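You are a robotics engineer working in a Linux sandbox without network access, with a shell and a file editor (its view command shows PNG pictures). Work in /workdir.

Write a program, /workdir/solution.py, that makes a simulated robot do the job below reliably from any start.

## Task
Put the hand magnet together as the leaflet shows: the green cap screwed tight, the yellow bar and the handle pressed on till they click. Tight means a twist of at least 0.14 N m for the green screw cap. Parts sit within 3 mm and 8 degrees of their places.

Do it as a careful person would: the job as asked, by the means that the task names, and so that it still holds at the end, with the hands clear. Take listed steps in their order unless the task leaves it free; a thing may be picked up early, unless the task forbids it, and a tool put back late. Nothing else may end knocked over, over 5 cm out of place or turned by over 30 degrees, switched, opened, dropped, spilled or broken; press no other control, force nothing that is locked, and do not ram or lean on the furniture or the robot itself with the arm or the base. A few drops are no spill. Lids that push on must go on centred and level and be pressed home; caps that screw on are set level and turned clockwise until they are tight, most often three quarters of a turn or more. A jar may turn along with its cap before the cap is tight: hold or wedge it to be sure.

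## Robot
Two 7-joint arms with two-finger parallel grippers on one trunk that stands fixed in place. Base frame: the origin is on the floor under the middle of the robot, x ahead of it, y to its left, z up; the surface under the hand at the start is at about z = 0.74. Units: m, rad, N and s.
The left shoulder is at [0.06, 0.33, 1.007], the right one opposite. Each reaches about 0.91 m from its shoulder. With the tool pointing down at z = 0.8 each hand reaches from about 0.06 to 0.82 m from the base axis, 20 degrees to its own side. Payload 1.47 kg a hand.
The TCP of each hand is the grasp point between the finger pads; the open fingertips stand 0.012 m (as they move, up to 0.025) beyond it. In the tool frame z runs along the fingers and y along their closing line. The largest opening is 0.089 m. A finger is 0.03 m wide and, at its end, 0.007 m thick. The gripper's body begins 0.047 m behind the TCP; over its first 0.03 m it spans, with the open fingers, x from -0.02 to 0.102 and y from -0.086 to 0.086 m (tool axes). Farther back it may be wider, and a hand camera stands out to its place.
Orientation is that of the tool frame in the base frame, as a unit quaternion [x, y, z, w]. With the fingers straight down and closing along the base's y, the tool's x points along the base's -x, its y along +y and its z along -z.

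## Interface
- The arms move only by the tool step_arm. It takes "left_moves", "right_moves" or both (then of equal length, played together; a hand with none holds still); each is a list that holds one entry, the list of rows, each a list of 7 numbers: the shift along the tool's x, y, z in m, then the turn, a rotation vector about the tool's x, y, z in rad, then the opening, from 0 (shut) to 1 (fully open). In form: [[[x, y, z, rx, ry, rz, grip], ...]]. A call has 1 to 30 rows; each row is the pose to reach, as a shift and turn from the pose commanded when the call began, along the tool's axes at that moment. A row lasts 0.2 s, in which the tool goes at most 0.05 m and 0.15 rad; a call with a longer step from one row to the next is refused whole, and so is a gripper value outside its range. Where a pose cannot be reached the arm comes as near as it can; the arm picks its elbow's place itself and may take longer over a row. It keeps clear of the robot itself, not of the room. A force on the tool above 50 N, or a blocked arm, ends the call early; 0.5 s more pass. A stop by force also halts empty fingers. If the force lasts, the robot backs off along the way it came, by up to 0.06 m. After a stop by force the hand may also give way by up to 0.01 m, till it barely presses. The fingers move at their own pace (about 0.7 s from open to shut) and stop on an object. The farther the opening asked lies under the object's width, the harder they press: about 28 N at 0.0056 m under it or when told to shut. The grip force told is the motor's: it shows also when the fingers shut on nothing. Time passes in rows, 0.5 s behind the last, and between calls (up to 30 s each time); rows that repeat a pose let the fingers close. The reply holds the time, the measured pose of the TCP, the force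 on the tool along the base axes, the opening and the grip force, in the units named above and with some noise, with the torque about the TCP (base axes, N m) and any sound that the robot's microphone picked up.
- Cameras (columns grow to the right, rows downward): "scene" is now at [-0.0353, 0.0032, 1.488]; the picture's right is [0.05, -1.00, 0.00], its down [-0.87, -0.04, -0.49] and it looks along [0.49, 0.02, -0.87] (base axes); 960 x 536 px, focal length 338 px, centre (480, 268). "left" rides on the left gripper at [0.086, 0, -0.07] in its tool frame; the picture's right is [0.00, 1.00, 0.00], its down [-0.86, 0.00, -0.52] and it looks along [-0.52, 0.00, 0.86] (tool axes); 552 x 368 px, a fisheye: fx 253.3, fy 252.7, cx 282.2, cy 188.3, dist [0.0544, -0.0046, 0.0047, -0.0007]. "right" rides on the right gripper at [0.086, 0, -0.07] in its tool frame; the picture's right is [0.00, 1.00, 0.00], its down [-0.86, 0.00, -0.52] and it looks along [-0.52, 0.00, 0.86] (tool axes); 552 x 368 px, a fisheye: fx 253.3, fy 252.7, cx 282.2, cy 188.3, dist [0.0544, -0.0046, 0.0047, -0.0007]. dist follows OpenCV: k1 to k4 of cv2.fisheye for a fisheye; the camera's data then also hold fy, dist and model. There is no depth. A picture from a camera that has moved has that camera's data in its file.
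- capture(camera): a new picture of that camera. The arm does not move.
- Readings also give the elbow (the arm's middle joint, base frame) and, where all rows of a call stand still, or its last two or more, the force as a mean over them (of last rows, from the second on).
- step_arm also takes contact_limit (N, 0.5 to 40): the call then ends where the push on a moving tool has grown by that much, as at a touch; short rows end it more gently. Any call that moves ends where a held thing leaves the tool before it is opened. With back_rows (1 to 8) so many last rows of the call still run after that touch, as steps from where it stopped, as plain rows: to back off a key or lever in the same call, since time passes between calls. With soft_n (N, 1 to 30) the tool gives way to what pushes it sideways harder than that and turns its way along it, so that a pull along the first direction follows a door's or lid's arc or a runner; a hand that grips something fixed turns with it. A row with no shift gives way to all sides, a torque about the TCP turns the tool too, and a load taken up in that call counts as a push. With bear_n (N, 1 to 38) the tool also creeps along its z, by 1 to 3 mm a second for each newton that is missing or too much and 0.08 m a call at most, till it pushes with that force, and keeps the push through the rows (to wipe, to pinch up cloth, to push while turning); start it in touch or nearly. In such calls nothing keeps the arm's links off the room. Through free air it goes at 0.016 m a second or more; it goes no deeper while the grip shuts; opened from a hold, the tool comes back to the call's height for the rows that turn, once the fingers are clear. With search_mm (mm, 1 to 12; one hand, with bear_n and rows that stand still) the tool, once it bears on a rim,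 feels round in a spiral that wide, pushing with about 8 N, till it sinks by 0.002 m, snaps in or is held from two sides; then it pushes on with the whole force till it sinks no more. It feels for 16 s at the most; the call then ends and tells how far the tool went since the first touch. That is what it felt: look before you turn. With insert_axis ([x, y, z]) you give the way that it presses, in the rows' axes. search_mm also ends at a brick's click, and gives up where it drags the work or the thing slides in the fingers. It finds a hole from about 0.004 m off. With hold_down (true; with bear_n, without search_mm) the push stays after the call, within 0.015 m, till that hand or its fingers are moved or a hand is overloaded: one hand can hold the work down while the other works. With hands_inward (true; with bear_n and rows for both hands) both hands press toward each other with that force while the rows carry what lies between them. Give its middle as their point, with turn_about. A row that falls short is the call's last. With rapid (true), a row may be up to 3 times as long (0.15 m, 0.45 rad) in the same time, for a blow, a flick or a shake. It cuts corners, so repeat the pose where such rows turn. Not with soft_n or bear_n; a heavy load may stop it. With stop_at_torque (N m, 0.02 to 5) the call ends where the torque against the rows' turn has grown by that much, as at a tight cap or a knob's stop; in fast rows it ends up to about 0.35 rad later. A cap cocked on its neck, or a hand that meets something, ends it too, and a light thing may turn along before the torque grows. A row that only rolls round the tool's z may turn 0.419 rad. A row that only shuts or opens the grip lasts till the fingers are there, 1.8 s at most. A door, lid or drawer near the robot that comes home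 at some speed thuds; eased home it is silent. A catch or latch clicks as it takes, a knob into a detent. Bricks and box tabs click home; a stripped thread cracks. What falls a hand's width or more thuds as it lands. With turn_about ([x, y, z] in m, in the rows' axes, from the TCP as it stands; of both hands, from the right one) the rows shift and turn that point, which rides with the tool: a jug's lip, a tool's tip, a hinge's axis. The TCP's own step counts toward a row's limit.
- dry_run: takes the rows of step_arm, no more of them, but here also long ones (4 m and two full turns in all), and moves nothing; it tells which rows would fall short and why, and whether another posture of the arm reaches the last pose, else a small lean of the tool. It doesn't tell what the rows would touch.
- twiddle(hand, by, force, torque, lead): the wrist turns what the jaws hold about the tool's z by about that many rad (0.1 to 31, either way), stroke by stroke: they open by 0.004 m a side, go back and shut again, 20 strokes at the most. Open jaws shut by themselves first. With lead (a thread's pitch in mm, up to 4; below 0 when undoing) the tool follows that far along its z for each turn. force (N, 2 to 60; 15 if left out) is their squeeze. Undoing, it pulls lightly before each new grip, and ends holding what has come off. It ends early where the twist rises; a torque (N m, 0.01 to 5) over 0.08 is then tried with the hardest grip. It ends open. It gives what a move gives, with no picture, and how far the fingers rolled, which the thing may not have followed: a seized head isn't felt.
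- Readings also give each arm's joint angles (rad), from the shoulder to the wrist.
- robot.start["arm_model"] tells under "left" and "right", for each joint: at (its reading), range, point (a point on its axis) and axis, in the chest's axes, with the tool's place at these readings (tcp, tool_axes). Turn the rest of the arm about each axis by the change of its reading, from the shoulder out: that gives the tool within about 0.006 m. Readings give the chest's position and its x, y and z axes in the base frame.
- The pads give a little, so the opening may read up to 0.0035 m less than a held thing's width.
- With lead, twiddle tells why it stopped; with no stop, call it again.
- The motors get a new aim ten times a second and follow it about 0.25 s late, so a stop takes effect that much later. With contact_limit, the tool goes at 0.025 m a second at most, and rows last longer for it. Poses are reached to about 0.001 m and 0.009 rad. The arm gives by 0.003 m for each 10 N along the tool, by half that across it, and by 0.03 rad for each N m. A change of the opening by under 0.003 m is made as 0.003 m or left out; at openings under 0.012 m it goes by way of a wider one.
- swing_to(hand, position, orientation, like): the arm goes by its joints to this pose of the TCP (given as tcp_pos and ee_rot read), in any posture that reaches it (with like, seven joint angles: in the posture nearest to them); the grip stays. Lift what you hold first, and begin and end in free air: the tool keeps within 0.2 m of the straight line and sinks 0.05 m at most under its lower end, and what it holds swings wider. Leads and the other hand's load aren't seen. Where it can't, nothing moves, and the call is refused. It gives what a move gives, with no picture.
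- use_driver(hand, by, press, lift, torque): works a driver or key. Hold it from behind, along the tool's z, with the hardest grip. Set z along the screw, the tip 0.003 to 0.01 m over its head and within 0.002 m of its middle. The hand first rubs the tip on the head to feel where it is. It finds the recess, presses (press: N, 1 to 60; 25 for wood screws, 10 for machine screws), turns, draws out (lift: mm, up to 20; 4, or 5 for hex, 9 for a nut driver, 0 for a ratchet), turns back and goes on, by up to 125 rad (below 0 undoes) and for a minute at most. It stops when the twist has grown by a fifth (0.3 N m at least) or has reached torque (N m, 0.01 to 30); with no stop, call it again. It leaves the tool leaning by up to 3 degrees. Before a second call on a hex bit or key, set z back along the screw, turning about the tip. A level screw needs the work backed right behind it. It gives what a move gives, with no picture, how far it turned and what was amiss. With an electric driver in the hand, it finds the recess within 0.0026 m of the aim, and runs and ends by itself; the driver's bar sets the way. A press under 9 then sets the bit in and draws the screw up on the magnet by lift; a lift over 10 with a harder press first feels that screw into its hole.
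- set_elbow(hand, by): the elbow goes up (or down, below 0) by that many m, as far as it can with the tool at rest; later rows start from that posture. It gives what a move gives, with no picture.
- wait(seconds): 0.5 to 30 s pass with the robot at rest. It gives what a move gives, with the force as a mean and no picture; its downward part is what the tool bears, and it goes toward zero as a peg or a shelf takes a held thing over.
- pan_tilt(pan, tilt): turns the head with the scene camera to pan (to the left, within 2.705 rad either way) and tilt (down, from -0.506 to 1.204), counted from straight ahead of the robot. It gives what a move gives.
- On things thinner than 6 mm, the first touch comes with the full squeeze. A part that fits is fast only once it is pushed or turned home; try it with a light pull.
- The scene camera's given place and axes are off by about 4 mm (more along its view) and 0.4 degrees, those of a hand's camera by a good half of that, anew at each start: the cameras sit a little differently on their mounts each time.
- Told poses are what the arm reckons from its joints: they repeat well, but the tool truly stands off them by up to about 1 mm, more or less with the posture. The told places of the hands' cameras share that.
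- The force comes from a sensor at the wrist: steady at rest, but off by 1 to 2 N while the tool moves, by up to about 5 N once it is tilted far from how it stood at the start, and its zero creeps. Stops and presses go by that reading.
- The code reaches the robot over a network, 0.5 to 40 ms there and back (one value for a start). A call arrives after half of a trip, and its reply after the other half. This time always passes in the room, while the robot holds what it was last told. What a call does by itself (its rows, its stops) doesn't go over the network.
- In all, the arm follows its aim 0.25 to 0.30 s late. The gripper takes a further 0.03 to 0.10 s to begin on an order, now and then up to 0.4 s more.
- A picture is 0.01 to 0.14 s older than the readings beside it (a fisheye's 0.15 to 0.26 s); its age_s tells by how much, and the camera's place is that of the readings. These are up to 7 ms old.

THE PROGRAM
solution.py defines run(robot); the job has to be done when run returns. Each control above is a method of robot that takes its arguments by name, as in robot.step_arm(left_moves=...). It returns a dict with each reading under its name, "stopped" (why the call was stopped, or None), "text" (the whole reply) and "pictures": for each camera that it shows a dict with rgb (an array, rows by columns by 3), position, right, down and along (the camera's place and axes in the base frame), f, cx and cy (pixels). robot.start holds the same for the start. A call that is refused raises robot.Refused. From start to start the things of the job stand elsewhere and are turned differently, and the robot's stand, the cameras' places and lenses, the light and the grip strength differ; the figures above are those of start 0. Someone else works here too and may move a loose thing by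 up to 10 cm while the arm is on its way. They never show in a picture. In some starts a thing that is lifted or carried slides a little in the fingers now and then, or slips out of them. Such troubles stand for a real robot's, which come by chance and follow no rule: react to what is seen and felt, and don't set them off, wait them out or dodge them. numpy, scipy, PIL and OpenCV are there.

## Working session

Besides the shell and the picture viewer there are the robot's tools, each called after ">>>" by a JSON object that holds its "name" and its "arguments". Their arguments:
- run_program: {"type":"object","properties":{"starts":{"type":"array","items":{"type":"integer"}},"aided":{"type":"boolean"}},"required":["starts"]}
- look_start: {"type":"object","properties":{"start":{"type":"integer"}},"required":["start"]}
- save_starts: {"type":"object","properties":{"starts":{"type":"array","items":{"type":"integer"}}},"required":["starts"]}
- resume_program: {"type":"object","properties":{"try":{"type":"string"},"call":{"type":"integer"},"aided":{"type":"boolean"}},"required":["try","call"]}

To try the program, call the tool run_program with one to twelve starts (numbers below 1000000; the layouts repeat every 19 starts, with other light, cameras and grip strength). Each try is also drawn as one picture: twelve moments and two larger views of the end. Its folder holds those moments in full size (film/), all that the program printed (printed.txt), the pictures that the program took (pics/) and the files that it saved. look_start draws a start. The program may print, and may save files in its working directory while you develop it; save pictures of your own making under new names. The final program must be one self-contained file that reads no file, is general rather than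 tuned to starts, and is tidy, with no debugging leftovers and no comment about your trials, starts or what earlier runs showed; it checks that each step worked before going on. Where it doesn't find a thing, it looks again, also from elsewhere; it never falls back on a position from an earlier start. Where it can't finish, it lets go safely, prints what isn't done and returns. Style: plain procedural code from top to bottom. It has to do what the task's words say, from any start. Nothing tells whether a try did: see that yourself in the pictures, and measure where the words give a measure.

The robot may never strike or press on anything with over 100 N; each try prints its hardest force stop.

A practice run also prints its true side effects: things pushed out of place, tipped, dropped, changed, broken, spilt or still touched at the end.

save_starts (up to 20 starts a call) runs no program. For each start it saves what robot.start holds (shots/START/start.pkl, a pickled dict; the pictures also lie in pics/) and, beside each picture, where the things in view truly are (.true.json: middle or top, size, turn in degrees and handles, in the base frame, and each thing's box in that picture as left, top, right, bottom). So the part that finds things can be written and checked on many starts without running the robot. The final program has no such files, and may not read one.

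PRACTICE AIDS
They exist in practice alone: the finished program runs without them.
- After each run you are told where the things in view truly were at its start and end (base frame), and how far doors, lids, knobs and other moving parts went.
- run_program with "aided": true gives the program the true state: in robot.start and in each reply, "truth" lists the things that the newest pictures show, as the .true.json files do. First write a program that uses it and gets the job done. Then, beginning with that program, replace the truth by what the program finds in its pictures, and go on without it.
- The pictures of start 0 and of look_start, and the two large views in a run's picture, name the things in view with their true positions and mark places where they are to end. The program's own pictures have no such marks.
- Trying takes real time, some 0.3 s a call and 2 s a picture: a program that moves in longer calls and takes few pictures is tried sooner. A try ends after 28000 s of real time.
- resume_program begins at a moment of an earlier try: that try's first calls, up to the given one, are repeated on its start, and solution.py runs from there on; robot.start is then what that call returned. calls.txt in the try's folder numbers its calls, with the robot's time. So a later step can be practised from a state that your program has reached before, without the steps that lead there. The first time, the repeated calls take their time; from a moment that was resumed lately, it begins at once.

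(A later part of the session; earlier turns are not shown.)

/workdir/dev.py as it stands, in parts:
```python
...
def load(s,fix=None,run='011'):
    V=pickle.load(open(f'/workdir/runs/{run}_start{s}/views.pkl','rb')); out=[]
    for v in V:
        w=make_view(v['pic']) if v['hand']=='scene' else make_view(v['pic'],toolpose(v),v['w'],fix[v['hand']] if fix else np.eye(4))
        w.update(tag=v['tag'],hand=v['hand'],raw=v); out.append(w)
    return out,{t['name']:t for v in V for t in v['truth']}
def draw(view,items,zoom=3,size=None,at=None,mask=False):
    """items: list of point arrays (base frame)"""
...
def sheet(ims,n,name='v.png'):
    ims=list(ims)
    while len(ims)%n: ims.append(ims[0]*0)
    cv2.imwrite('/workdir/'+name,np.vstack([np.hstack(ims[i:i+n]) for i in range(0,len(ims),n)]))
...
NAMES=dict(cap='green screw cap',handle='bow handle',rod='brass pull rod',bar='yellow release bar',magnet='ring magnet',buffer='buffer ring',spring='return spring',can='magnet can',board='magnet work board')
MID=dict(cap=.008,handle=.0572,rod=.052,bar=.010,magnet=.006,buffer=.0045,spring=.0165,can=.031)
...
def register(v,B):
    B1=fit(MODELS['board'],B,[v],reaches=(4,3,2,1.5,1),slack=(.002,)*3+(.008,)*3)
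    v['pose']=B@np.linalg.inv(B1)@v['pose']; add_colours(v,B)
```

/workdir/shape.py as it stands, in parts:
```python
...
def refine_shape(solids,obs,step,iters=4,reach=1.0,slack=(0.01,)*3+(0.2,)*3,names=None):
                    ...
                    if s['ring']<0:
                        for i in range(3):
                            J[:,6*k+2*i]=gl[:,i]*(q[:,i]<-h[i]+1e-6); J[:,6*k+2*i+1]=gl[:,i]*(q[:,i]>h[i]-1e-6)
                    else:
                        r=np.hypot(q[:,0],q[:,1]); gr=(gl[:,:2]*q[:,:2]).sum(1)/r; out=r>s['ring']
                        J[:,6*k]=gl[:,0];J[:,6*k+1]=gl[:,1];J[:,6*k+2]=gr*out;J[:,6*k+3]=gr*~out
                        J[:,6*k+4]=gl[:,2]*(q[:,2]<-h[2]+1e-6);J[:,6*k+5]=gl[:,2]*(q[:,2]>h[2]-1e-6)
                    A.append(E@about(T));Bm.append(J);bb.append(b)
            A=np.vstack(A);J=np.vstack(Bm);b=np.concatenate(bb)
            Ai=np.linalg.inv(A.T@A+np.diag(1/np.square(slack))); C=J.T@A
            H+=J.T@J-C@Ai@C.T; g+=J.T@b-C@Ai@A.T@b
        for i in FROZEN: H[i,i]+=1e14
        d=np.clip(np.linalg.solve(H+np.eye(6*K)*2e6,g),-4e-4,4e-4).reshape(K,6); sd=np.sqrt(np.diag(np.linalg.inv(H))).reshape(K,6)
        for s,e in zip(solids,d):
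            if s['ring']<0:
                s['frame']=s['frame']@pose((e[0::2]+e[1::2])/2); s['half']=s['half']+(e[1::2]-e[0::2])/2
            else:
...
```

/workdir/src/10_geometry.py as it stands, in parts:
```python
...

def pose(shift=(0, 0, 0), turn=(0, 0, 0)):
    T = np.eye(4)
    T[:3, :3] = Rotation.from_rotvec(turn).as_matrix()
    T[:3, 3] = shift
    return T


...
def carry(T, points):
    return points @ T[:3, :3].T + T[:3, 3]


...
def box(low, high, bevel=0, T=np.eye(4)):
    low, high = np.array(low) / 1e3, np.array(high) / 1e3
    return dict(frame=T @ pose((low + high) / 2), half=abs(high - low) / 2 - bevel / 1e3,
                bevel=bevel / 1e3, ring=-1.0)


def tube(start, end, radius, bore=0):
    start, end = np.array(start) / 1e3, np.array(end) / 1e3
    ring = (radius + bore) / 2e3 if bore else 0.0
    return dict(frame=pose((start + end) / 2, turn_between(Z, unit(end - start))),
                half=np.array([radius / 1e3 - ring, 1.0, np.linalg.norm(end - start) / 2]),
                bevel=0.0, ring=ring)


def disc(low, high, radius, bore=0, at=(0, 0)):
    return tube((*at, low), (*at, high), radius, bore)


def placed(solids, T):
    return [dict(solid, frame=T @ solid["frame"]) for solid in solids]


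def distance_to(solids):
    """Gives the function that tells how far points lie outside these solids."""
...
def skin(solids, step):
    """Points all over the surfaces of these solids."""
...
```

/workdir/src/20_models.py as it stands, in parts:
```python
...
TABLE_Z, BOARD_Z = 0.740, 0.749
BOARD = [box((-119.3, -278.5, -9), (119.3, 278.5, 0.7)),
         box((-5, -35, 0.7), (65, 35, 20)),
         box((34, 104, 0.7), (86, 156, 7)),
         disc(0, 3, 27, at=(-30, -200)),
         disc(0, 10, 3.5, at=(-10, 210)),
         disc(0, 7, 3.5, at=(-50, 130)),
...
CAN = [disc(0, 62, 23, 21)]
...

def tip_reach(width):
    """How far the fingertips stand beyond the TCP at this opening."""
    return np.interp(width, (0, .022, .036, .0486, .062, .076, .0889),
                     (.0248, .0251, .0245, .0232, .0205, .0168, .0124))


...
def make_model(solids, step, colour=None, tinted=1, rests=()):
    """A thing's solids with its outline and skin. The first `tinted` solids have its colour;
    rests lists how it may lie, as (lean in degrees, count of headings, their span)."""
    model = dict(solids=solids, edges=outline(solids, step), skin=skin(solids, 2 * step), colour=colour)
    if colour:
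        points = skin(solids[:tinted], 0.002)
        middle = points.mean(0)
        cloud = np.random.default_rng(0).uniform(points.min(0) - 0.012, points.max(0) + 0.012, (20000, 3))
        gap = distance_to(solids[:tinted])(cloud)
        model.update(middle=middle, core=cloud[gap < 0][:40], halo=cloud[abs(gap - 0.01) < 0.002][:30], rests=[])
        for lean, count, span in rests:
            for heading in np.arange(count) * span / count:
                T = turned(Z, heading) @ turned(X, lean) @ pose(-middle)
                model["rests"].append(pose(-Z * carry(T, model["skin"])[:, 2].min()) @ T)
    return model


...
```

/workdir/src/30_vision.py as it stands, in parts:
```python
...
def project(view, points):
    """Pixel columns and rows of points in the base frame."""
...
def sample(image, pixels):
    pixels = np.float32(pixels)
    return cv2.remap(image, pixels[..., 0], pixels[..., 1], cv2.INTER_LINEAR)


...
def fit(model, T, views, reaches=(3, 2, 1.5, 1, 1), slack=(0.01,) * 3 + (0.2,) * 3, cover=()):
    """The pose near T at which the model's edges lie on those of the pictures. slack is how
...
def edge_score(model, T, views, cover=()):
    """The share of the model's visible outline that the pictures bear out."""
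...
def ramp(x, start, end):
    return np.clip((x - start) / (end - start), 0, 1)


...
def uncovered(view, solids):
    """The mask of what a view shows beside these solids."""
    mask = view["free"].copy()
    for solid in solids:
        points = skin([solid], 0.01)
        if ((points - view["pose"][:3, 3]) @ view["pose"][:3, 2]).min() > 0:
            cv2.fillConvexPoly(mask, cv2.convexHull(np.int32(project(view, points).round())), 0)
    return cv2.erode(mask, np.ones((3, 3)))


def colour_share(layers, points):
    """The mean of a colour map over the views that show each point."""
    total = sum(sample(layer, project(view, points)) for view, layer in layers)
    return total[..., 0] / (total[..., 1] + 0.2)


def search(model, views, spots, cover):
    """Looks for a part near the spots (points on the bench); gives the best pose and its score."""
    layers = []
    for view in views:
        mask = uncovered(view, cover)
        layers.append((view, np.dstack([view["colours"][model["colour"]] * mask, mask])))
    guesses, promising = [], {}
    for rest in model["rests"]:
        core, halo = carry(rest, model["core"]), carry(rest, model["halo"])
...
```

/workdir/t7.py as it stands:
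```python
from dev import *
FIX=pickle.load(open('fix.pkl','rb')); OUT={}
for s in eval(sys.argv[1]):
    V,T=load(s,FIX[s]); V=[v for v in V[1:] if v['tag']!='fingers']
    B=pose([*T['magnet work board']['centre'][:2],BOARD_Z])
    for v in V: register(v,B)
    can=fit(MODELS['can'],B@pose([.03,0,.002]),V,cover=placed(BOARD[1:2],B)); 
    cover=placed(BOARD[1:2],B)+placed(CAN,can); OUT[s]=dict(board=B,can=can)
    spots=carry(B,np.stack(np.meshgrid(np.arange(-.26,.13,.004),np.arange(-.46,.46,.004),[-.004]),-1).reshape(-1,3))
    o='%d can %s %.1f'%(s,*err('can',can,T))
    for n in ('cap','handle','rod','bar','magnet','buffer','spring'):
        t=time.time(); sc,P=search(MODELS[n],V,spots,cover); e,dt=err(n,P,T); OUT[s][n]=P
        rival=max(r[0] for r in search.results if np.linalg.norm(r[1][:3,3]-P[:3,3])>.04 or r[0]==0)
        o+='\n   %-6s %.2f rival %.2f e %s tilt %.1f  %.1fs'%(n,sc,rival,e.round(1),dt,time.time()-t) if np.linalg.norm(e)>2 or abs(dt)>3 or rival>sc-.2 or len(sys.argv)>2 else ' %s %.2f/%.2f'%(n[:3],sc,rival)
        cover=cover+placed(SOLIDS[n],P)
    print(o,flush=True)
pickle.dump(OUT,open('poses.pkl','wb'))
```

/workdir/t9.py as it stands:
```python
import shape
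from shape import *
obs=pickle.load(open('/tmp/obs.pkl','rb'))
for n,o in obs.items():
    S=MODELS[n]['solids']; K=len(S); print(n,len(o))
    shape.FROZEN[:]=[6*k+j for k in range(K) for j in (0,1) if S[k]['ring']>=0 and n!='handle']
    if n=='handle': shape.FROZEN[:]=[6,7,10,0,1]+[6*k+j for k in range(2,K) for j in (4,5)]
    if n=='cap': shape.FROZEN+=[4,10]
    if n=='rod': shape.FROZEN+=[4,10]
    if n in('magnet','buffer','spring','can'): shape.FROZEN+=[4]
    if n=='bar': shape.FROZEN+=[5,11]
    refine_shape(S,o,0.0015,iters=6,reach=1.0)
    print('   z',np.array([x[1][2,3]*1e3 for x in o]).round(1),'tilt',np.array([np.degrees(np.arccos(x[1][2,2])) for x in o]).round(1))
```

```bash
cd /workdir && sed -i 's/^            A=np.vstack(A);J=/            if not A: continue\n            A=np.vstack(A);J=/' shape.py && sed -i "s/for n,o in obs.items():/for n,o in list(obs.items())[3:]:/" t9.py && python3 t9.py | sed 's/ sd .*//' | cut -c1-170
```

```text
bar 4
box [-20.43  -8.36  10.41] [20.65  8.48 20.  ]
tube [-0.   -0.    0.82] [-0. -0. 10.] r 7.78 bore 5.13
   z [756.9 757.7 747.6 757.1] tilt [90.  88.9 87.8 90.1]
magnet 9
tube [ 0. -0.  0.] [ 0.   -0.   10.97] r 18.93 bore 4.88
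   z [741.7 749.1 749.2 749.  749.2 750.  750.4 749.8 750. ] tilt [ 0.9  1.   2.  26.3  3.8  0.7  1.6  0.6  2. ]
buffer 5
tube [0. 0. 0.] [0.   0.   8.13] r 14.03 bore 4.50
   z [750.1 748.5 740.4 749.8 749.6] tilt [0.9 1.8 1.1 2.  2.4]
can 10
tube [0. 0. 0.] [ 0.  0. 62.] r 23.05 bore 20.59
   z [750.7 751.  750.5 750.2 750.5 750.7 750.7 750.2 750.5 750.3] tilt [0.3 0.2 0.2 0.1 0.1 0.4 0.  0.3 0.2 0.2]
spring 3
tube [-0. -0.  0.] [-0.   -0.   32.61] r 7.71 bore 5.84
   z [749.4 749.4 749.7] tilt [1.5 2.2 2.1]
```

```bash
cd /workdir && python3 - <<'E'
s=open('src/20_models.py').read()
a=s.index('CAN = '); b=s.index('def tip_reach')
s=s[:a]+'''CAN = [disc(0, 62, 23, 20.6)]
SOLIDS = dict(
    rod=[disc(0, 3.6, 19), disc(3.6, 103, 3.75)],
    magnet=[disc(0.7, 11.7, 19, 4.9)],
    buffer=[disc(0.7, 8.9, 14, 4.5)],
    spring=[disc(0.4, 33, 7.7, 5.8)],
    cap=[disc(1.2, 15.8, 26.3, 4.5), disc(0.6, 1.2, 29.6, 25)],
    bar=[box((-20.6, -8.3, 10.3), (20.6, 8.3, 20), bevel=3.5), disc(0.7, 10.3, 7.7, 5)],
    handle=[tube((-26, 0, 105.3), (26, 0, 105.3), 8.7), disc(0.6, 11.2, 30.3, 27.5)]
    + [tube((side * x0, 0, z0), (side * x1, 0, z1), 1.5) for side in (-1, 1)
       for x0, z0, x1, z1 in ((30, 8, 35, 29), (35, 29, 35, 99), (35, 99, 29, 105.3))])
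TABLE = [box((-200, -900, -60), (600, 900, -9))]


'''+s[b:]
open('src/20_models.py','w').write(s)
s=open('src/30_vision.py').read()
a=s.index('def search(')
s=s[:a]+'''def colour_layers(model, views, cover):
    masks = [uncovered(view, cover) for view in views]
    return [(view, np.dstack([view["colours"][model["colour"]] * mask, mask])) for view, mask in zip(views, masks)]


def judge(model, T, layers, cover):
    """How well a part at T agrees with the pictures' edges and colours, and whether it could rest there."""
    gap = distance_to(cover)(carry(T, model["skin"])).min()
    tint = colour_share(layers, carry(T, model["core"])[None]).mean()
    return (edge_score(model, T, [view for view, _ in layers], cover) * ramp(tint, 0, model["tint"])
            * ramp(gap, -0.008, -0.002) * ramp(gap, 0.009, 0.003))


def polish(model, T, layers, cover, rounds):
    """Fits a part from T and from poses scattered round the best so far; gives score and pose."""
    views, random = [view for view, _ in layers], np.random.default_rng(0)
    swing = min(0.25, 0.012 / np.linalg.norm(model["skin"] - model["middle"], axis=1).max())
    best, start = (0.0, T), T
    for _ in range(rounds):
        T = fit(model, start, views, (4, 3, 2, 1.5, 1), cover=cover)
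        best = max(best, (judge(model, T, layers, cover), T), key=first)
        start = (best[1] @ pose(model["middle"] + random.normal(0, 0.002, 3), random.normal(0, swing, 3))
                 @ pose(-model["middle"]))
    return best


def search(model, views, spots, cover):
    """Looks for a part near the spots (points on the bench); gives score and pose of the best find."""
    layers, guesses, promising = colour_layers(model, views, cover), [], {}
    for rest in model["rests"]:
        core, halo = carry(rest, model["core"]), carry(rest, model["halo"])
        height = round(core[:, 2].mean(), 2)
        if height not in promising:
            share = colour_share(layers, spots[:, None] + height * Z + 0.004 * np.r_[np.eye(3), -np.eye(3)])
            promising[height] = spots[np.argsort(-share.mean(1) - share.max(1))[:500]]
        near = promising[height]
        score = (colour_share(layers, near[:, None] + core).mean(1)
                 - 0.5 * colour_share(layers, near[:, None] + halo).mean(1))
        for _ in range(4):
            best = score.argmax()
            guesses.append((score[best], pose(near[best]) @ rest))
            score[np.linalg.norm(near - near[best], axis=1) < 0.025] = -1
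    tried, finds = [], [(0.0, guesses[0][1], layers)]
    for share, T in sorted(guesses, key=first, reverse=True):
        middle = carry(T, model["middle"])
        alike = [U for U in tried if np.linalg.norm(carry(U, model["middle"]) - middle) < 0.025]
        if share > 0.1 and len(tried) < 24 and len(alike) < 8 and all(U[:3, 2] @ T[:3, 2] < 0.95 for U in alike):
            tried.append(T)
            close = sorted(layers, key=lambda layer: np.linalg.norm(layer[0]["pose"][:3, 3] - middle)
                           + 1 - sample(layer[1], project(layer[0], middle)[None, None])[0, 0, 1])[:4]
            finds.append((*polish(model, T, close, cover, 1), close))
    search.results = finds
    finds.sort(key=first, reverse=True)
    return max((polish(model, T, close, cover, 6) for _, T, close in finds[:3]), key=first)


'''
open('src/30_vision.py','w').write(s)
s=open('src/10_geometry.py').read()
s=s.replace('''def pose(shift''','''def first(items):
    return items[0]


def pose(shift''')
open('src/10_geometry.py','w').write(s)
s=open('src/20_models.py').read()
s=s.replace("model.update(middle=middle,","model.update(tint=0.3 if colour in ('light','grey') else 0.7, middle=middle,")
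open('src/20_models.py','w').write(s)
s=open('t7.py').read()
s=s.replace("cover=placed(BOARD[1:2],B)+placed(CAN,can)","cover=placed(TABLE+BOARD,B)+placed(CAN,can)").replace("B@pose([.03,0,.002])","B@pose([.03,0,.0015])")
open('t7.py','w').write(s)
s=open('src/30_vision.py').read()
s=s.replace('''        points = skin([solid], 0.01)
        if ((points - view["pose"][:3, 3]) @ view["pose"][:3, 2]).min() > 0:''','''        if solid["frame"][2, 3] < BOARD_Z + 0.004 and solid["half"][0] > 0.02:
            continue
        points = skin([solid], 0.01)
        if ((points - view["pose"][:3, 3]) @ view["pose"][:3, 2]).min() > 0:''')
open('src/30_vision.py','w').write(s)
E
(python3 t7.py "range(5)" > /tmp/o.txt & python3 t7.py "range(5,10)" > /tmp/o2.txt; wait); cat /tmp/o.txt /tmp/o2.txt | cut -c1-170
```

```text
0 can [-0.15 -0.02 -0.34] 0.2 cap 0.80/0.08 han 0.67/0.18 rod 0.82/0.11 bar 0.58/0.05 mag 0.88/0.09 buf 0.88/0.47
   spring 0.63 rival 0.52 e [ 0.3 -0.5 -0.8] tilt 2.0  2.1s
1 can [ 0.01 -0.07 -0.09] 0.2 cap 0.76/0.08 han 0.73/0.07 rod 0.72/0.08 bar 0.60/0.00 mag 0.86/0.31 buf 0.81/0.38
   spring 0.31 rival 0.24 e [-212.5   45.6   -8.2] tilt 57.3  2.0s
2 can [-0.15  0.08 -0.47] 0.2 cap 0.82/0.05 han 0.70/0.10 rod 0.88/0.08 bar 0.63/0.00 mag 0.88/0.20 buf 0.78/0.52
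   spring 0.16 rival 0.10 e [-262.7  144.3   -8.3] tilt 138.4  2.1s
3 can [-0.17  0.29 -0.79] 0.0 cap 0.78/0.29 han 0.61/0.14 rod 0.66/0.09
   bar    0.63 rival 0.09 e [ 0.4 -0.8  2. ] tilt -3.4  3.1s
   magnet 0.26 rival 0.22 e [-278.5 -115.7  -13.7] tilt 14.9  2.1s
   buffer 0.81 rival 0.50 e [-0.2  0.6  0.7] tilt 3.5  2.0s
   spring 0.49 rival 0.28 e [-272.8   75.   -19.1] tilt 38.1  2.1s
4 can [-0.28  0.33 -0.41] 0.2 cap 0.74/0.05 han 0.60/0.19 rod 0.76/0.08
   bar    0.65 rival 0.00 e [ 6.9 -0.1 -0.4] tilt -16.7  3.1s mag 0.78/0.00
   buffer 0.58 rival 0.16 e [ -61.6 -586.7  -13.5] tilt 32.9  1.7s spr 0.66/0.40
5 can [-0.13  0.12 -0.38] 0.4 cap 0.76/0.08 han 0.71/0.25 rod 0.74/0.12 bar 0.69/0.03 mag 0.89/0.19
   buffer 0.77 rival 0.59 e [-0.6  0.4  0.5] tilt 2.0  1.8s spr 0.64/0.31
6 can [-0.    0.07 -0.33] 0.1 cap 0.83/0.29 han 0.62/0.14 rod 0.84/0.16
   bar    0.75 rival 0.03 e [-0.5  0.2  0.5] tilt -3.5  3.2s mag 0.89/0.00 buf 0.87/0.05 spr 0.66/0.30
7 can [-0.32  0.11 -0.77] 0.2 cap 0.75/0.08 han 0.64/0.07 rod 0.70/0.12
   bar    0.51 rival 0.03 e [ 0.9 -0.2  1.1] tilt -3.5  3.1s mag 0.81/0.02 buf 0.83/0.29 spr 0.65/0.36
8 can [-0.18 -0.05 -0.48] 0.2 cap 0.80/0.21 han 0.62/0.15 rod 0.79/0.11 bar 0.63/0.03 mag 0.88/0.00 buf 0.83/0.21
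   spring 0.64 rival 0.36 e [ 0.6 -1.1  0.3] tilt 3.1  1.9s
9 can [-0.15  0.19 -0.65] 0.1 cap 0.74/0.21 han 0.54/0.21 rod 0.64/0.08
   bar    0.65 rival 0.04 e [8.1 1.  0.2] tilt -7.7  3.2s mag 0.79/0.06 buf 0.86/0.16
   spring 0.23 rival 0.17 e [154.9 435.5  -3. ] tilt 88.6  2.0s
```

```bash
cd /workdir && cat > t10.py <<'E'
from dev import *
FIX=pickle.load(open('fix.pkl','rb')); ims=[]
for s,n in ((1,'spring'),(2,'spring'),(3,'spring'),(9,'spring'),(3,'magnet'),(4,'buffer')):
    V,T=load(s,FIX[s]); V=[v for v in V[1:] if v['tag']!='fingers']
    B=pose([*T['magnet work board']['centre'][:2],BOARD_Z]); c=np.array(T[NAMES[n]]['centre'])
    for v in V: register(v,B)
    cover=placed(TABLE+BOARD,B)+placed(CAN,B@pose([.03,0,.0015])); m=MODELS[n]
    L=colour_layers(m,V,cover); P=pose(c-MID[n]*Z)
    L=sorted(L,key=lambda l: np.linalg.norm(l[0]["pose"][:3, 3]-c)+1-sample(l[1],project(l[0],c)[None,None])[0,0,1])
    print(s,n,'true score %.2f'%polish(m,P,L[:4],cover,1)[0],'core %.2f halo %.2f'%(colour_share(L,carry(P,m['core'])[None]).mean(),colour_share(L,carry(P,m['halo'])[None]).mean()))
    for v,l in L[:2]:
        ims.append(draw(v,[],zoom=2,size=100,at=c)); ims.append(draw(dict(v,rgb=np.dstack([l[...,0]*255,l[...,0]*255,l[...,1]*120])),[],zoom=2,size=100,at=c))
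sheet(ims,8)
E
python3 t10.py
```

```text
1 spring true score 0.79 core 0.69 halo 0.10
2 spring true score 0.75 core 0.84 halo 0.16
3 spring true score 0.76 core 0.80 halo 0.16
9 spring true score 0.53 core 0.83 halo 0.42
3 magnet true score 0.72 core 0.80 halo 0.17
4 buffer true score 0.75 core 0.70 halo 0.30
```

View /workdir/v.png

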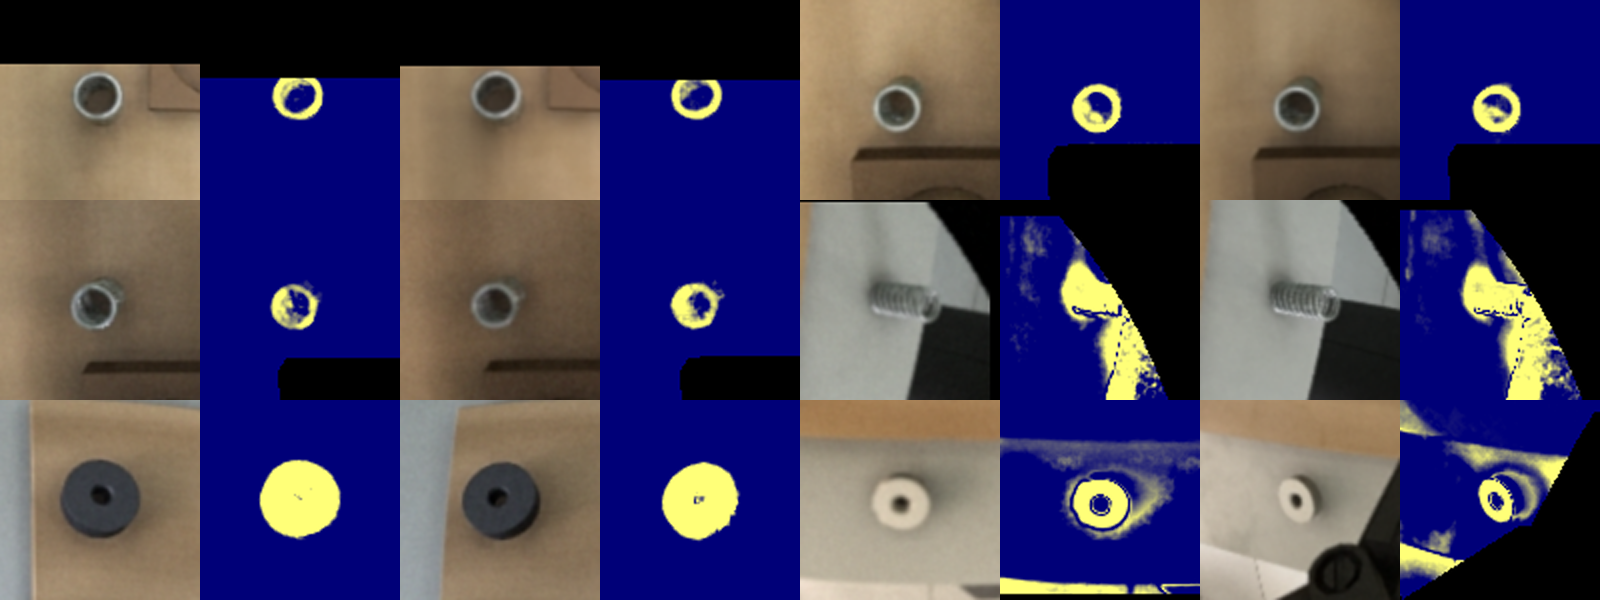

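```bash
cd /workdir && python3 - <<'E'
s=open('src/30_vision.py').read()
a=s.index("            share = colour_share(layers, spots[:, None]"); b=s.index("        near = promising[height]")
s=s[:a]+'''            share = np.float32(colour_share(layers, spots + height * Z))
            contrast = cv2.GaussianBlur(share, (0, 0), 1) - 0.8 * cv2.GaussianBlur(share, (0, 0), 8)
            promising[height] = spots.reshape(-1, 3)[np.argsort(-contrast.ravel())[:800]]
'''+s[b:]
s=s.replace("(points on the bench)","(a grid on the bench)")
open('src/30_vision.py','w').write(s)
s=open('t7.py').read()
s=s.replace("np.stack(np.meshgrid(np.arange(-.26,.13,.004),np.arange(-.46,.46,.004),[-.004]),-1).reshape(-1,3)","np.stack(np.meshgrid(np.arange(-.24,.13,.004),np.arange(-.46,.46,.004),[-.004]),-1)[:,:,0]")
open('t7.py','w').write(s)
E
export OMP_NUM_THREADS=1 OPENBLAS_NUM_THREADS=1; (python3 t7.py "range(5)" > /tmp/o.txt & python3 t7.py "range(5,10)" > /tmp/o2.txt; wait); cat /tmp/o.txt /tmp/o2.txt | cut -c1-170
```

```text
0 can [-0.15 -0.02 -0.34] 0.2 cap 0.80/0.08 han 0.67/0.18 rod 0.82/0.11 bar 0.58/0.05 mag 0.88/0.07 buf 0.88/0.47 spr 0.63/0.23
1 can [ 0.01 -0.07 -0.09] 0.2 cap 0.76/0.08 han 0.73/0.07 rod 0.72/0.08 bar 0.60/0.05 mag 0.86/0.21 buf 0.81/0.38
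   spring 0.31 rival 0.24 e [-212.5   45.6   -8.2] tilt 57.3  1.9s
2 can [-0.15  0.08 -0.47] 0.2 cap 0.82/0.05 han 0.70/0.10 rod 0.88/0.09 bar 0.63/0.02 mag 0.88/0.13 buf 0.78/0.52
   spring 0.13 rival 0.02 e [-265.8  390.   -20.2] tilt 72.7  1.9s
3 can [-0.17  0.29 -0.79] 0.0 cap 0.78/0.29 han 0.61/0.14 rod 0.66/0.09
   bar    0.63 rival 0.09 e [ 0.4 -0.8  2. ] tilt -3.4  3.3s mag 0.74/0.09
   buffer 0.81 rival 0.50 e [-0.2  0.6  0.7] tilt 3.5  1.9s
   spring 0.36 rival 0.18 e [-263.5 -401.5  -16.9] tilt 85.7  2.0s
4 can [-0.28  0.33 -0.41] 0.2 cap 0.74/0.05 han 0.60/0.19 rod 0.76/0.06
   bar    0.65 rival 0.00 e [ 6.9 -0.1 -0.4] tilt -16.7  3.5s mag 0.78/0.00
   buffer 0.58 rival 0.16 e [ -61.6 -586.7  -13.5] tilt 32.9  1.6s spr 0.66/0.40
5 can [-0.13  0.12 -0.38] 0.4 cap 0.76/0.08 han 0.71/0.25 rod 0.74/0.11 bar 0.69/0.03 mag 0.89/0.16 buf 0.77/0.45 spr 0.64/0.31
6 can [-0.    0.07 -0.33] 0.1 cap 0.83/0.29 han 0.62/0.14 rod 0.84/0.16
   bar    0.75 rival 0.03 e [-0.5  0.2  0.5] tilt -3.5  3.6s mag 0.89/0.00 buf 0.87/0.05 spr 0.66/0.21
7 can [-0.32  0.11 -0.77] 0.2 cap 0.75/0.08 han 0.64/0.07 rod 0.70/0.12
   bar    0.51 rival 0.03 e [ 0.9 -0.2  1.1] tilt -3.5  3.4s mag 0.81/0.02 buf 0.84/0.29 spr 0.65/0.36
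8 can [-0.18 -0.05 -0.48] 0.2 cap 0.80/0.21 han 0.62/0.15 rod 0.79/0.13 bar 0.63/0.00 mag 0.88/0.03 buf 0.83/0.21
   spring 0.64 rival 0.25 e [ 0.6 -1.1  0.3] tilt 3.1  2.0s
9 can [-0.15  0.19 -0.65] 0.1 cap 0.74/0.21 han 0.54/0.21 rod 0.64/0.08
   bar    0.65 rival 0.04 e [8.1 1.  0.2] tilt -7.7  3.6s mag 0.79/0.13 buf 0.88/0.16
   spring 0.23 rival 0.23 e [154.9 435.5  -3. ] tilt 88.6  2.0s
```

```bash
cd /workdir && cat > t11.py <<'E'
from dev import *
FIX=pickle.load(open('fix.pkl','rb')); 
for s,n in ((1,'spring'),(2,'spring'),(9,'spring'),(4,'buffer')):
    V,T=load(s,FIX[s]); V=[v for v in V[1:] if v['tag']!='fingers']
    B=pose([*T['magnet work board']['centre'][:2],BOARD_Z]); c=np.array(T[NAMES[n]]['centre'])
    for v in V: register(v,B)
    cover=placed(TABLE+BOARD,B)+placed(CAN,B@pose([.03,0,.0015])); m=MODELS[n]
    spots=carry(B,np.stack(np.meshgrid(np.arange(-.24,.13,.004),np.arange(-.46,.46,.004),[-.004]),-1)[:,:,0])
    L=colour_layers(m,V,cover); rest=m['rests'][0]; h=round(carry(rest,m['core'])[:,2].mean(),2)
    share=np.float32(colour_share(L,spots+h*Z)); con=cv2.GaussianBlur(share,(0,0),1)-.8*cv2.GaussianBlur(share,(0,0),8)
    i=np.linalg.norm(spots[...,:2]-c[:2],axis=-1).argmin(); print(s,n,h,'share',share.ravel()[i],'rank',(con>con.ravel()[i]).sum())
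    sc,P=search(m,V,spots,cover)
    print([(round(r[0],2),((carry(r[1],m['middle'])-c)*1e3).round().tolist()) for r in search.results if np.linalg.norm(r[1][:3,3]-c)<.05])
    cv2.imwrite(f'/tmp/s{s}.png',np.uint8(np.hstack([share,np.clip(con,0,1)])*255))
sheet([cv2.resize(cv2.imread(f'/tmp/s{s}.png'),None,fx=2,fy=2) for s in (1,2,9,4)],4)
E
python3 t11.py
```

```text
1 spring 0.02 share 0.68914807 rank 73
[]
2 spring 0.02 share 0.7914646 rank 34
[]
9 spring 0.02 share 0.8498737 rank 171
[]
4 buffer 0.0 share 0.12674674 rank 792
[]
```

View /workdir/v.png

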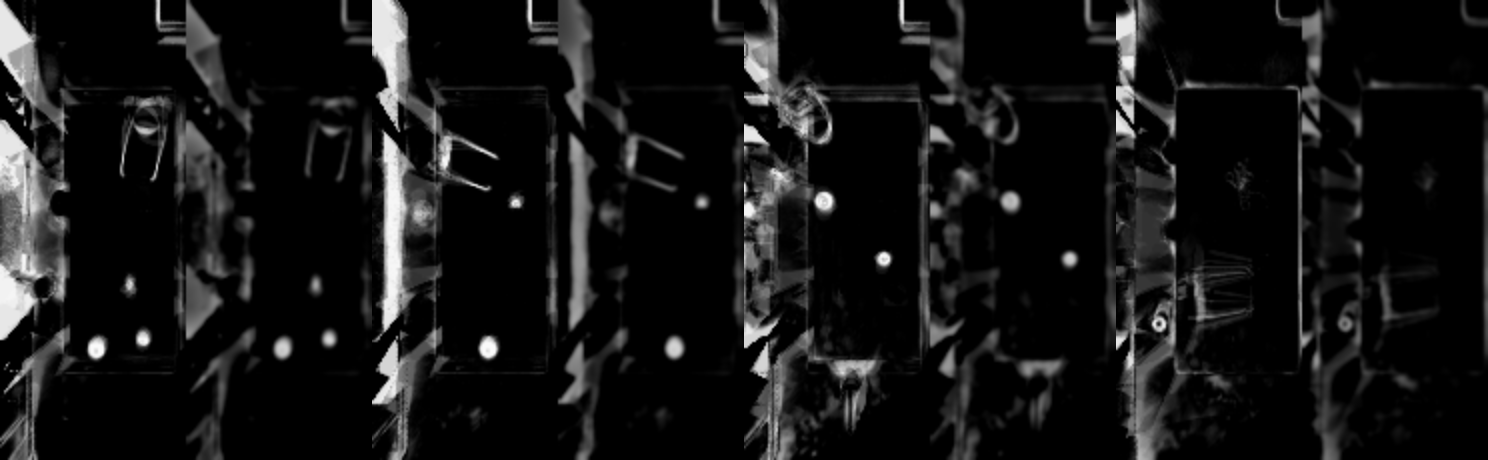

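```bash
cd /workdir && python3 - <<'E'
s=open('src/30_vision.py').read()
a=s.index("def search(")
s=s[:a]+'''def best_layers(layers, point):
    """The nearest few of the views that show this point."""
    return sorted(layers, key=lambda layer: np.linalg.norm(layer[0]["pose"][:3, 3] - point)
                  - sample(layer[1], project(layer[0], point)[None, None])[0, 0, 1])[:4]


def search(model, views, spots, cover):
    """Looks for a part over a grid of spots on the bench; gives score and pose of the best find."""
    layers = colour_layers(model, views, cover)
    shares = [np.float32(colour_share(layers, spots + height * Z)) for height in (0.004, 0.014)]
    contrast = np.max([cv2.GaussianBlur(share, (0, 0), 1.5) - cv2.GaussianBlur(share, (0, 0), 8)
                       for share in shares], 0)
    finds = [(0.0, np.eye(4), layers)]
    while contrast.max() > 0.06 and len(finds) < 40:
        place = spots.reshape(-1, 3)[contrast.argmax()]
        away = np.linalg.norm(spots - place, axis=2)
        contrast[away < 0.025] = 0
        near, close, guesses = spots[away < model["size"]], best_layers(layers, place + 0.01 * Z), []
        for rest in model["rests"]:
            score = (colour_share(close, near[:, None] + carry(rest, model["core"])).mean(1)
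                     - 0.5 * colour_share(close, near[:, None] + carry(rest, model["halo"])).mean(1))
            guesses.append((score.max(), pose(near[score.argmax()]) @ rest))
        guesses.sort(key=first, reverse=True)
        for _ in range(4):
            if guesses:
                T = guesses[0][1]
                finds.append((*polish(model, T, close, cover, 1), close))
                guesses = [guess for guess in guesses if guess[1][:3, 2] @ T[:3, 2] < 0.8]
    search.results = finds
    finds.sort(key=first, reverse=True)
    return max((polish(model, T, close, cover, 6) for _, T, close in finds[:3]), key=first)


'''
open('src/30_vision.py','w').write(s)
s=open('src/20_models.py').read()
s=s.replace("model.update(tint=","model.update(size=min(0.04,np.linalg.norm(points - middle, axis=1).max()), tint=")
open('src/20_models.py','w').write(s)
E
export OMP_NUM_THREADS=1 OPENBLAS_NUM_THREADS=1; (python3 t7.py "range(5)" > /tmp/o.txt & python3 t7.py "range(5,10)" > /tmp/o2.txt; wait); cat /tmp/o.txt /tmp/o2.txt | cut -c1-170
```

```text
0 can [-0.15 -0.02 -0.34] 0.2 cap 0.80/0.11 han 0.66/0.26 rod 0.82/0.09 bar 0.61/0.00 mag 0.88/0.10 buf 0.88/0.55 spr 0.63/0.29
1 can [ 0.01 -0.07 -0.09] 0.2 cap 0.76/0.11 han 0.73/0.09 rod 0.72/0.09 bar 0.61/0.00 mag 0.86/0.27 buf 0.81/0.58
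   spring 0.79 rival 0.23 e [ 0.   1.2 -0.1] tilt 3.8  2.2s
2 can [-0.15  0.08 -0.47] 0.2 cap 0.82/0.10 han 0.73/0.10 rod 0.88/0.10 bar 0.63/0.00 mag 0.88/0.18 buf 0.78/0.52 spr 0.76/0.10
3 can [-0.17  0.29 -0.79] 0.0 cap 0.80/0.32 han 0.59/0.21 rod 0.66/0.16 bar 0.66/0.00 mag 0.83/0.20 buf 0.80/0.50
   spring 0.68 rival 0.27 e [2.  1.3 0.8] tilt 9.3  2.2s
4 can [-0.28  0.33 -0.41] 0.2 cap 0.73/0.08 han 0.60/0.21 rod 0.76/0.14
   bar    0.65 rival 0.00 e [ 6.9 -0.1 -0.4] tilt -16.7  1.4s mag 0.78/0.04
   buffer 0.75 rival 0.36 e [ -56.3 -591.2  -10.2] tilt 32.7  1.8s spr 0.66/0.29
5 can [-0.13  0.12 -0.38] 0.4 cap 0.76/0.07 han 0.71/0.24 rod 0.74/0.11 bar 0.72/0.00 mag 0.89/0.26
   buffer 0.78 rival 0.59 e [-0.6  0.4  0.7] tilt 2.2  2.1s spr 0.64/0.26
6 can [-0.    0.07 -0.33] 0.1 cap 0.83/0.38 han 0.61/0.15 rod 0.85/0.17
   bar    0.75 rival 0.00 e [-0.5  0.2  0.5] tilt -3.4  1.8s mag 0.90/0.12 buf 0.87/0.40 spr 0.66/0.21
7 can [-0.32  0.11 -0.77] 0.2 cap 0.75/0.05 han 0.66/0.09 rod 0.70/0.10 bar 0.54/0.00 mag 0.81/0.12 buf 0.84/0.29 spr 0.69/0.38
8 can [-0.18 -0.05 -0.48] 0.2 cap 0.81/0.14 han 0.63/0.16 rod 0.81/0.14 bar 0.63/0.00 mag 0.88/0.10 buf 0.83/0.21 spr 0.64/0.30
9 can [-0.15  0.19 -0.65] 0.1 cap 0.74/0.24 han 0.53/0.20
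   rod    0.65 rival 0.08 e [0.9 0.8 1.9] tilt -1.8  2.6s
   bar    0.73 rival 0.00 e [-1.  -0.1  0.1] tilt -5.3  1.8s mag 0.80/0.19 buf 0.88/0.17
   spring 0.60 rival 0.28 e [-0.9 -1.   1.3] tilt 174.6  2.2s
```

```bash
cd /workdir
python3 - <<'E'
import pickle,numpy as np
np.set_printoptions(precision=3,suppress=True,linewidth=150)
st=pickle.load(open('shots/0/start.pkl','rb')); print(list(st))
for h in('left','right'):
    m=st['arm_model'][h]; print(h,list(m))
    print(np.c_[m['at'],m['range'],m['point'],m['axis']]); print(m['tcp'])
E
sed -n '/^def edge_equations/,$p' src/30_vision.py | head -0; wc -l src/*
```

```text
['stopped', 'text', 'clock', 'left_tcp_pos', 'left_ee_rot', 'left_force', 'left_wrist_torque', 'left_opening', 'left_finger_force', 'left_joint angles', 'left_elbow', 'right_tcp_pos', 'right_ee_rot', 'right_force', 'right_wrist_torque', 'right_opening', 'right_finger_force', 'right_joint angles', 'right_elbow', 'chest position', 'chest axes', 'head pan, tilt', 'pictures', 'arm_model']
left ['at', 'range', 'point', 'axis', 'slides', 'tcp', 'tool_axes']
[[ 0.922 -3.054  3.054  0.06   0.33   0.     0.     0.    -1.   ]
 [-0.512 -2.025  2.059  0.06   0.33   0.     0.796  0.605  0.   ]
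 [-0.308 -3.054  3.054 -0.027  0.444  0.256  0.296 -0.39  -0.872]
 [ 2.125 -0.052  3.159  0.012  0.419  0.28   0.599  0.787 -0.148]
 [-0.149 -3.054  3.054  0.293  0.216  0.335 -0.788  0.612  0.062]
 [ 1.508 -1.658  3.107  0.293  0.216  0.335  0.613  0.79  -0.   ]
 [-2.481 -3.054  3.054  0.353  0.169  0.238  0.     0.     1.   ]]
[0.3531, 0.169, 0.0884]
right ['at', 'range', 'point', 'axis', 'slides', 'tcp', 'tool_axes']
[[ 1.456 -3.054  3.054  0.06  -0.33   0.     0.     0.     1.   ]
 [-0.304 -2.025  2.059  0.06  -0.33   0.    -0.994  0.114  0.   ]
 [-0.882 -3.054  3.054  0.05  -0.417  0.28  -0.034 -0.298  0.954]
 [ 2.059 -0.052  3.159  0.094 -0.39   0.289 -0.547  0.804  0.231]
 [-0.243 -3.054  3.054  0.38  -0.189  0.266  0.755  0.594 -0.279]
 [ 1.288 -1.658  3.107  0.38  -0.189  0.266 -0.619  0.786 -0.   ]
 [-2.476 -3.054  3.054  0.44  -0.141  0.169  0.    -0.    -1.   ]]
[0.4402, -0.1415, 0.0194]
  132 src/10_geometry.py
   78 src/20_models.py
  240 src/30_vision.py
  450 total
```

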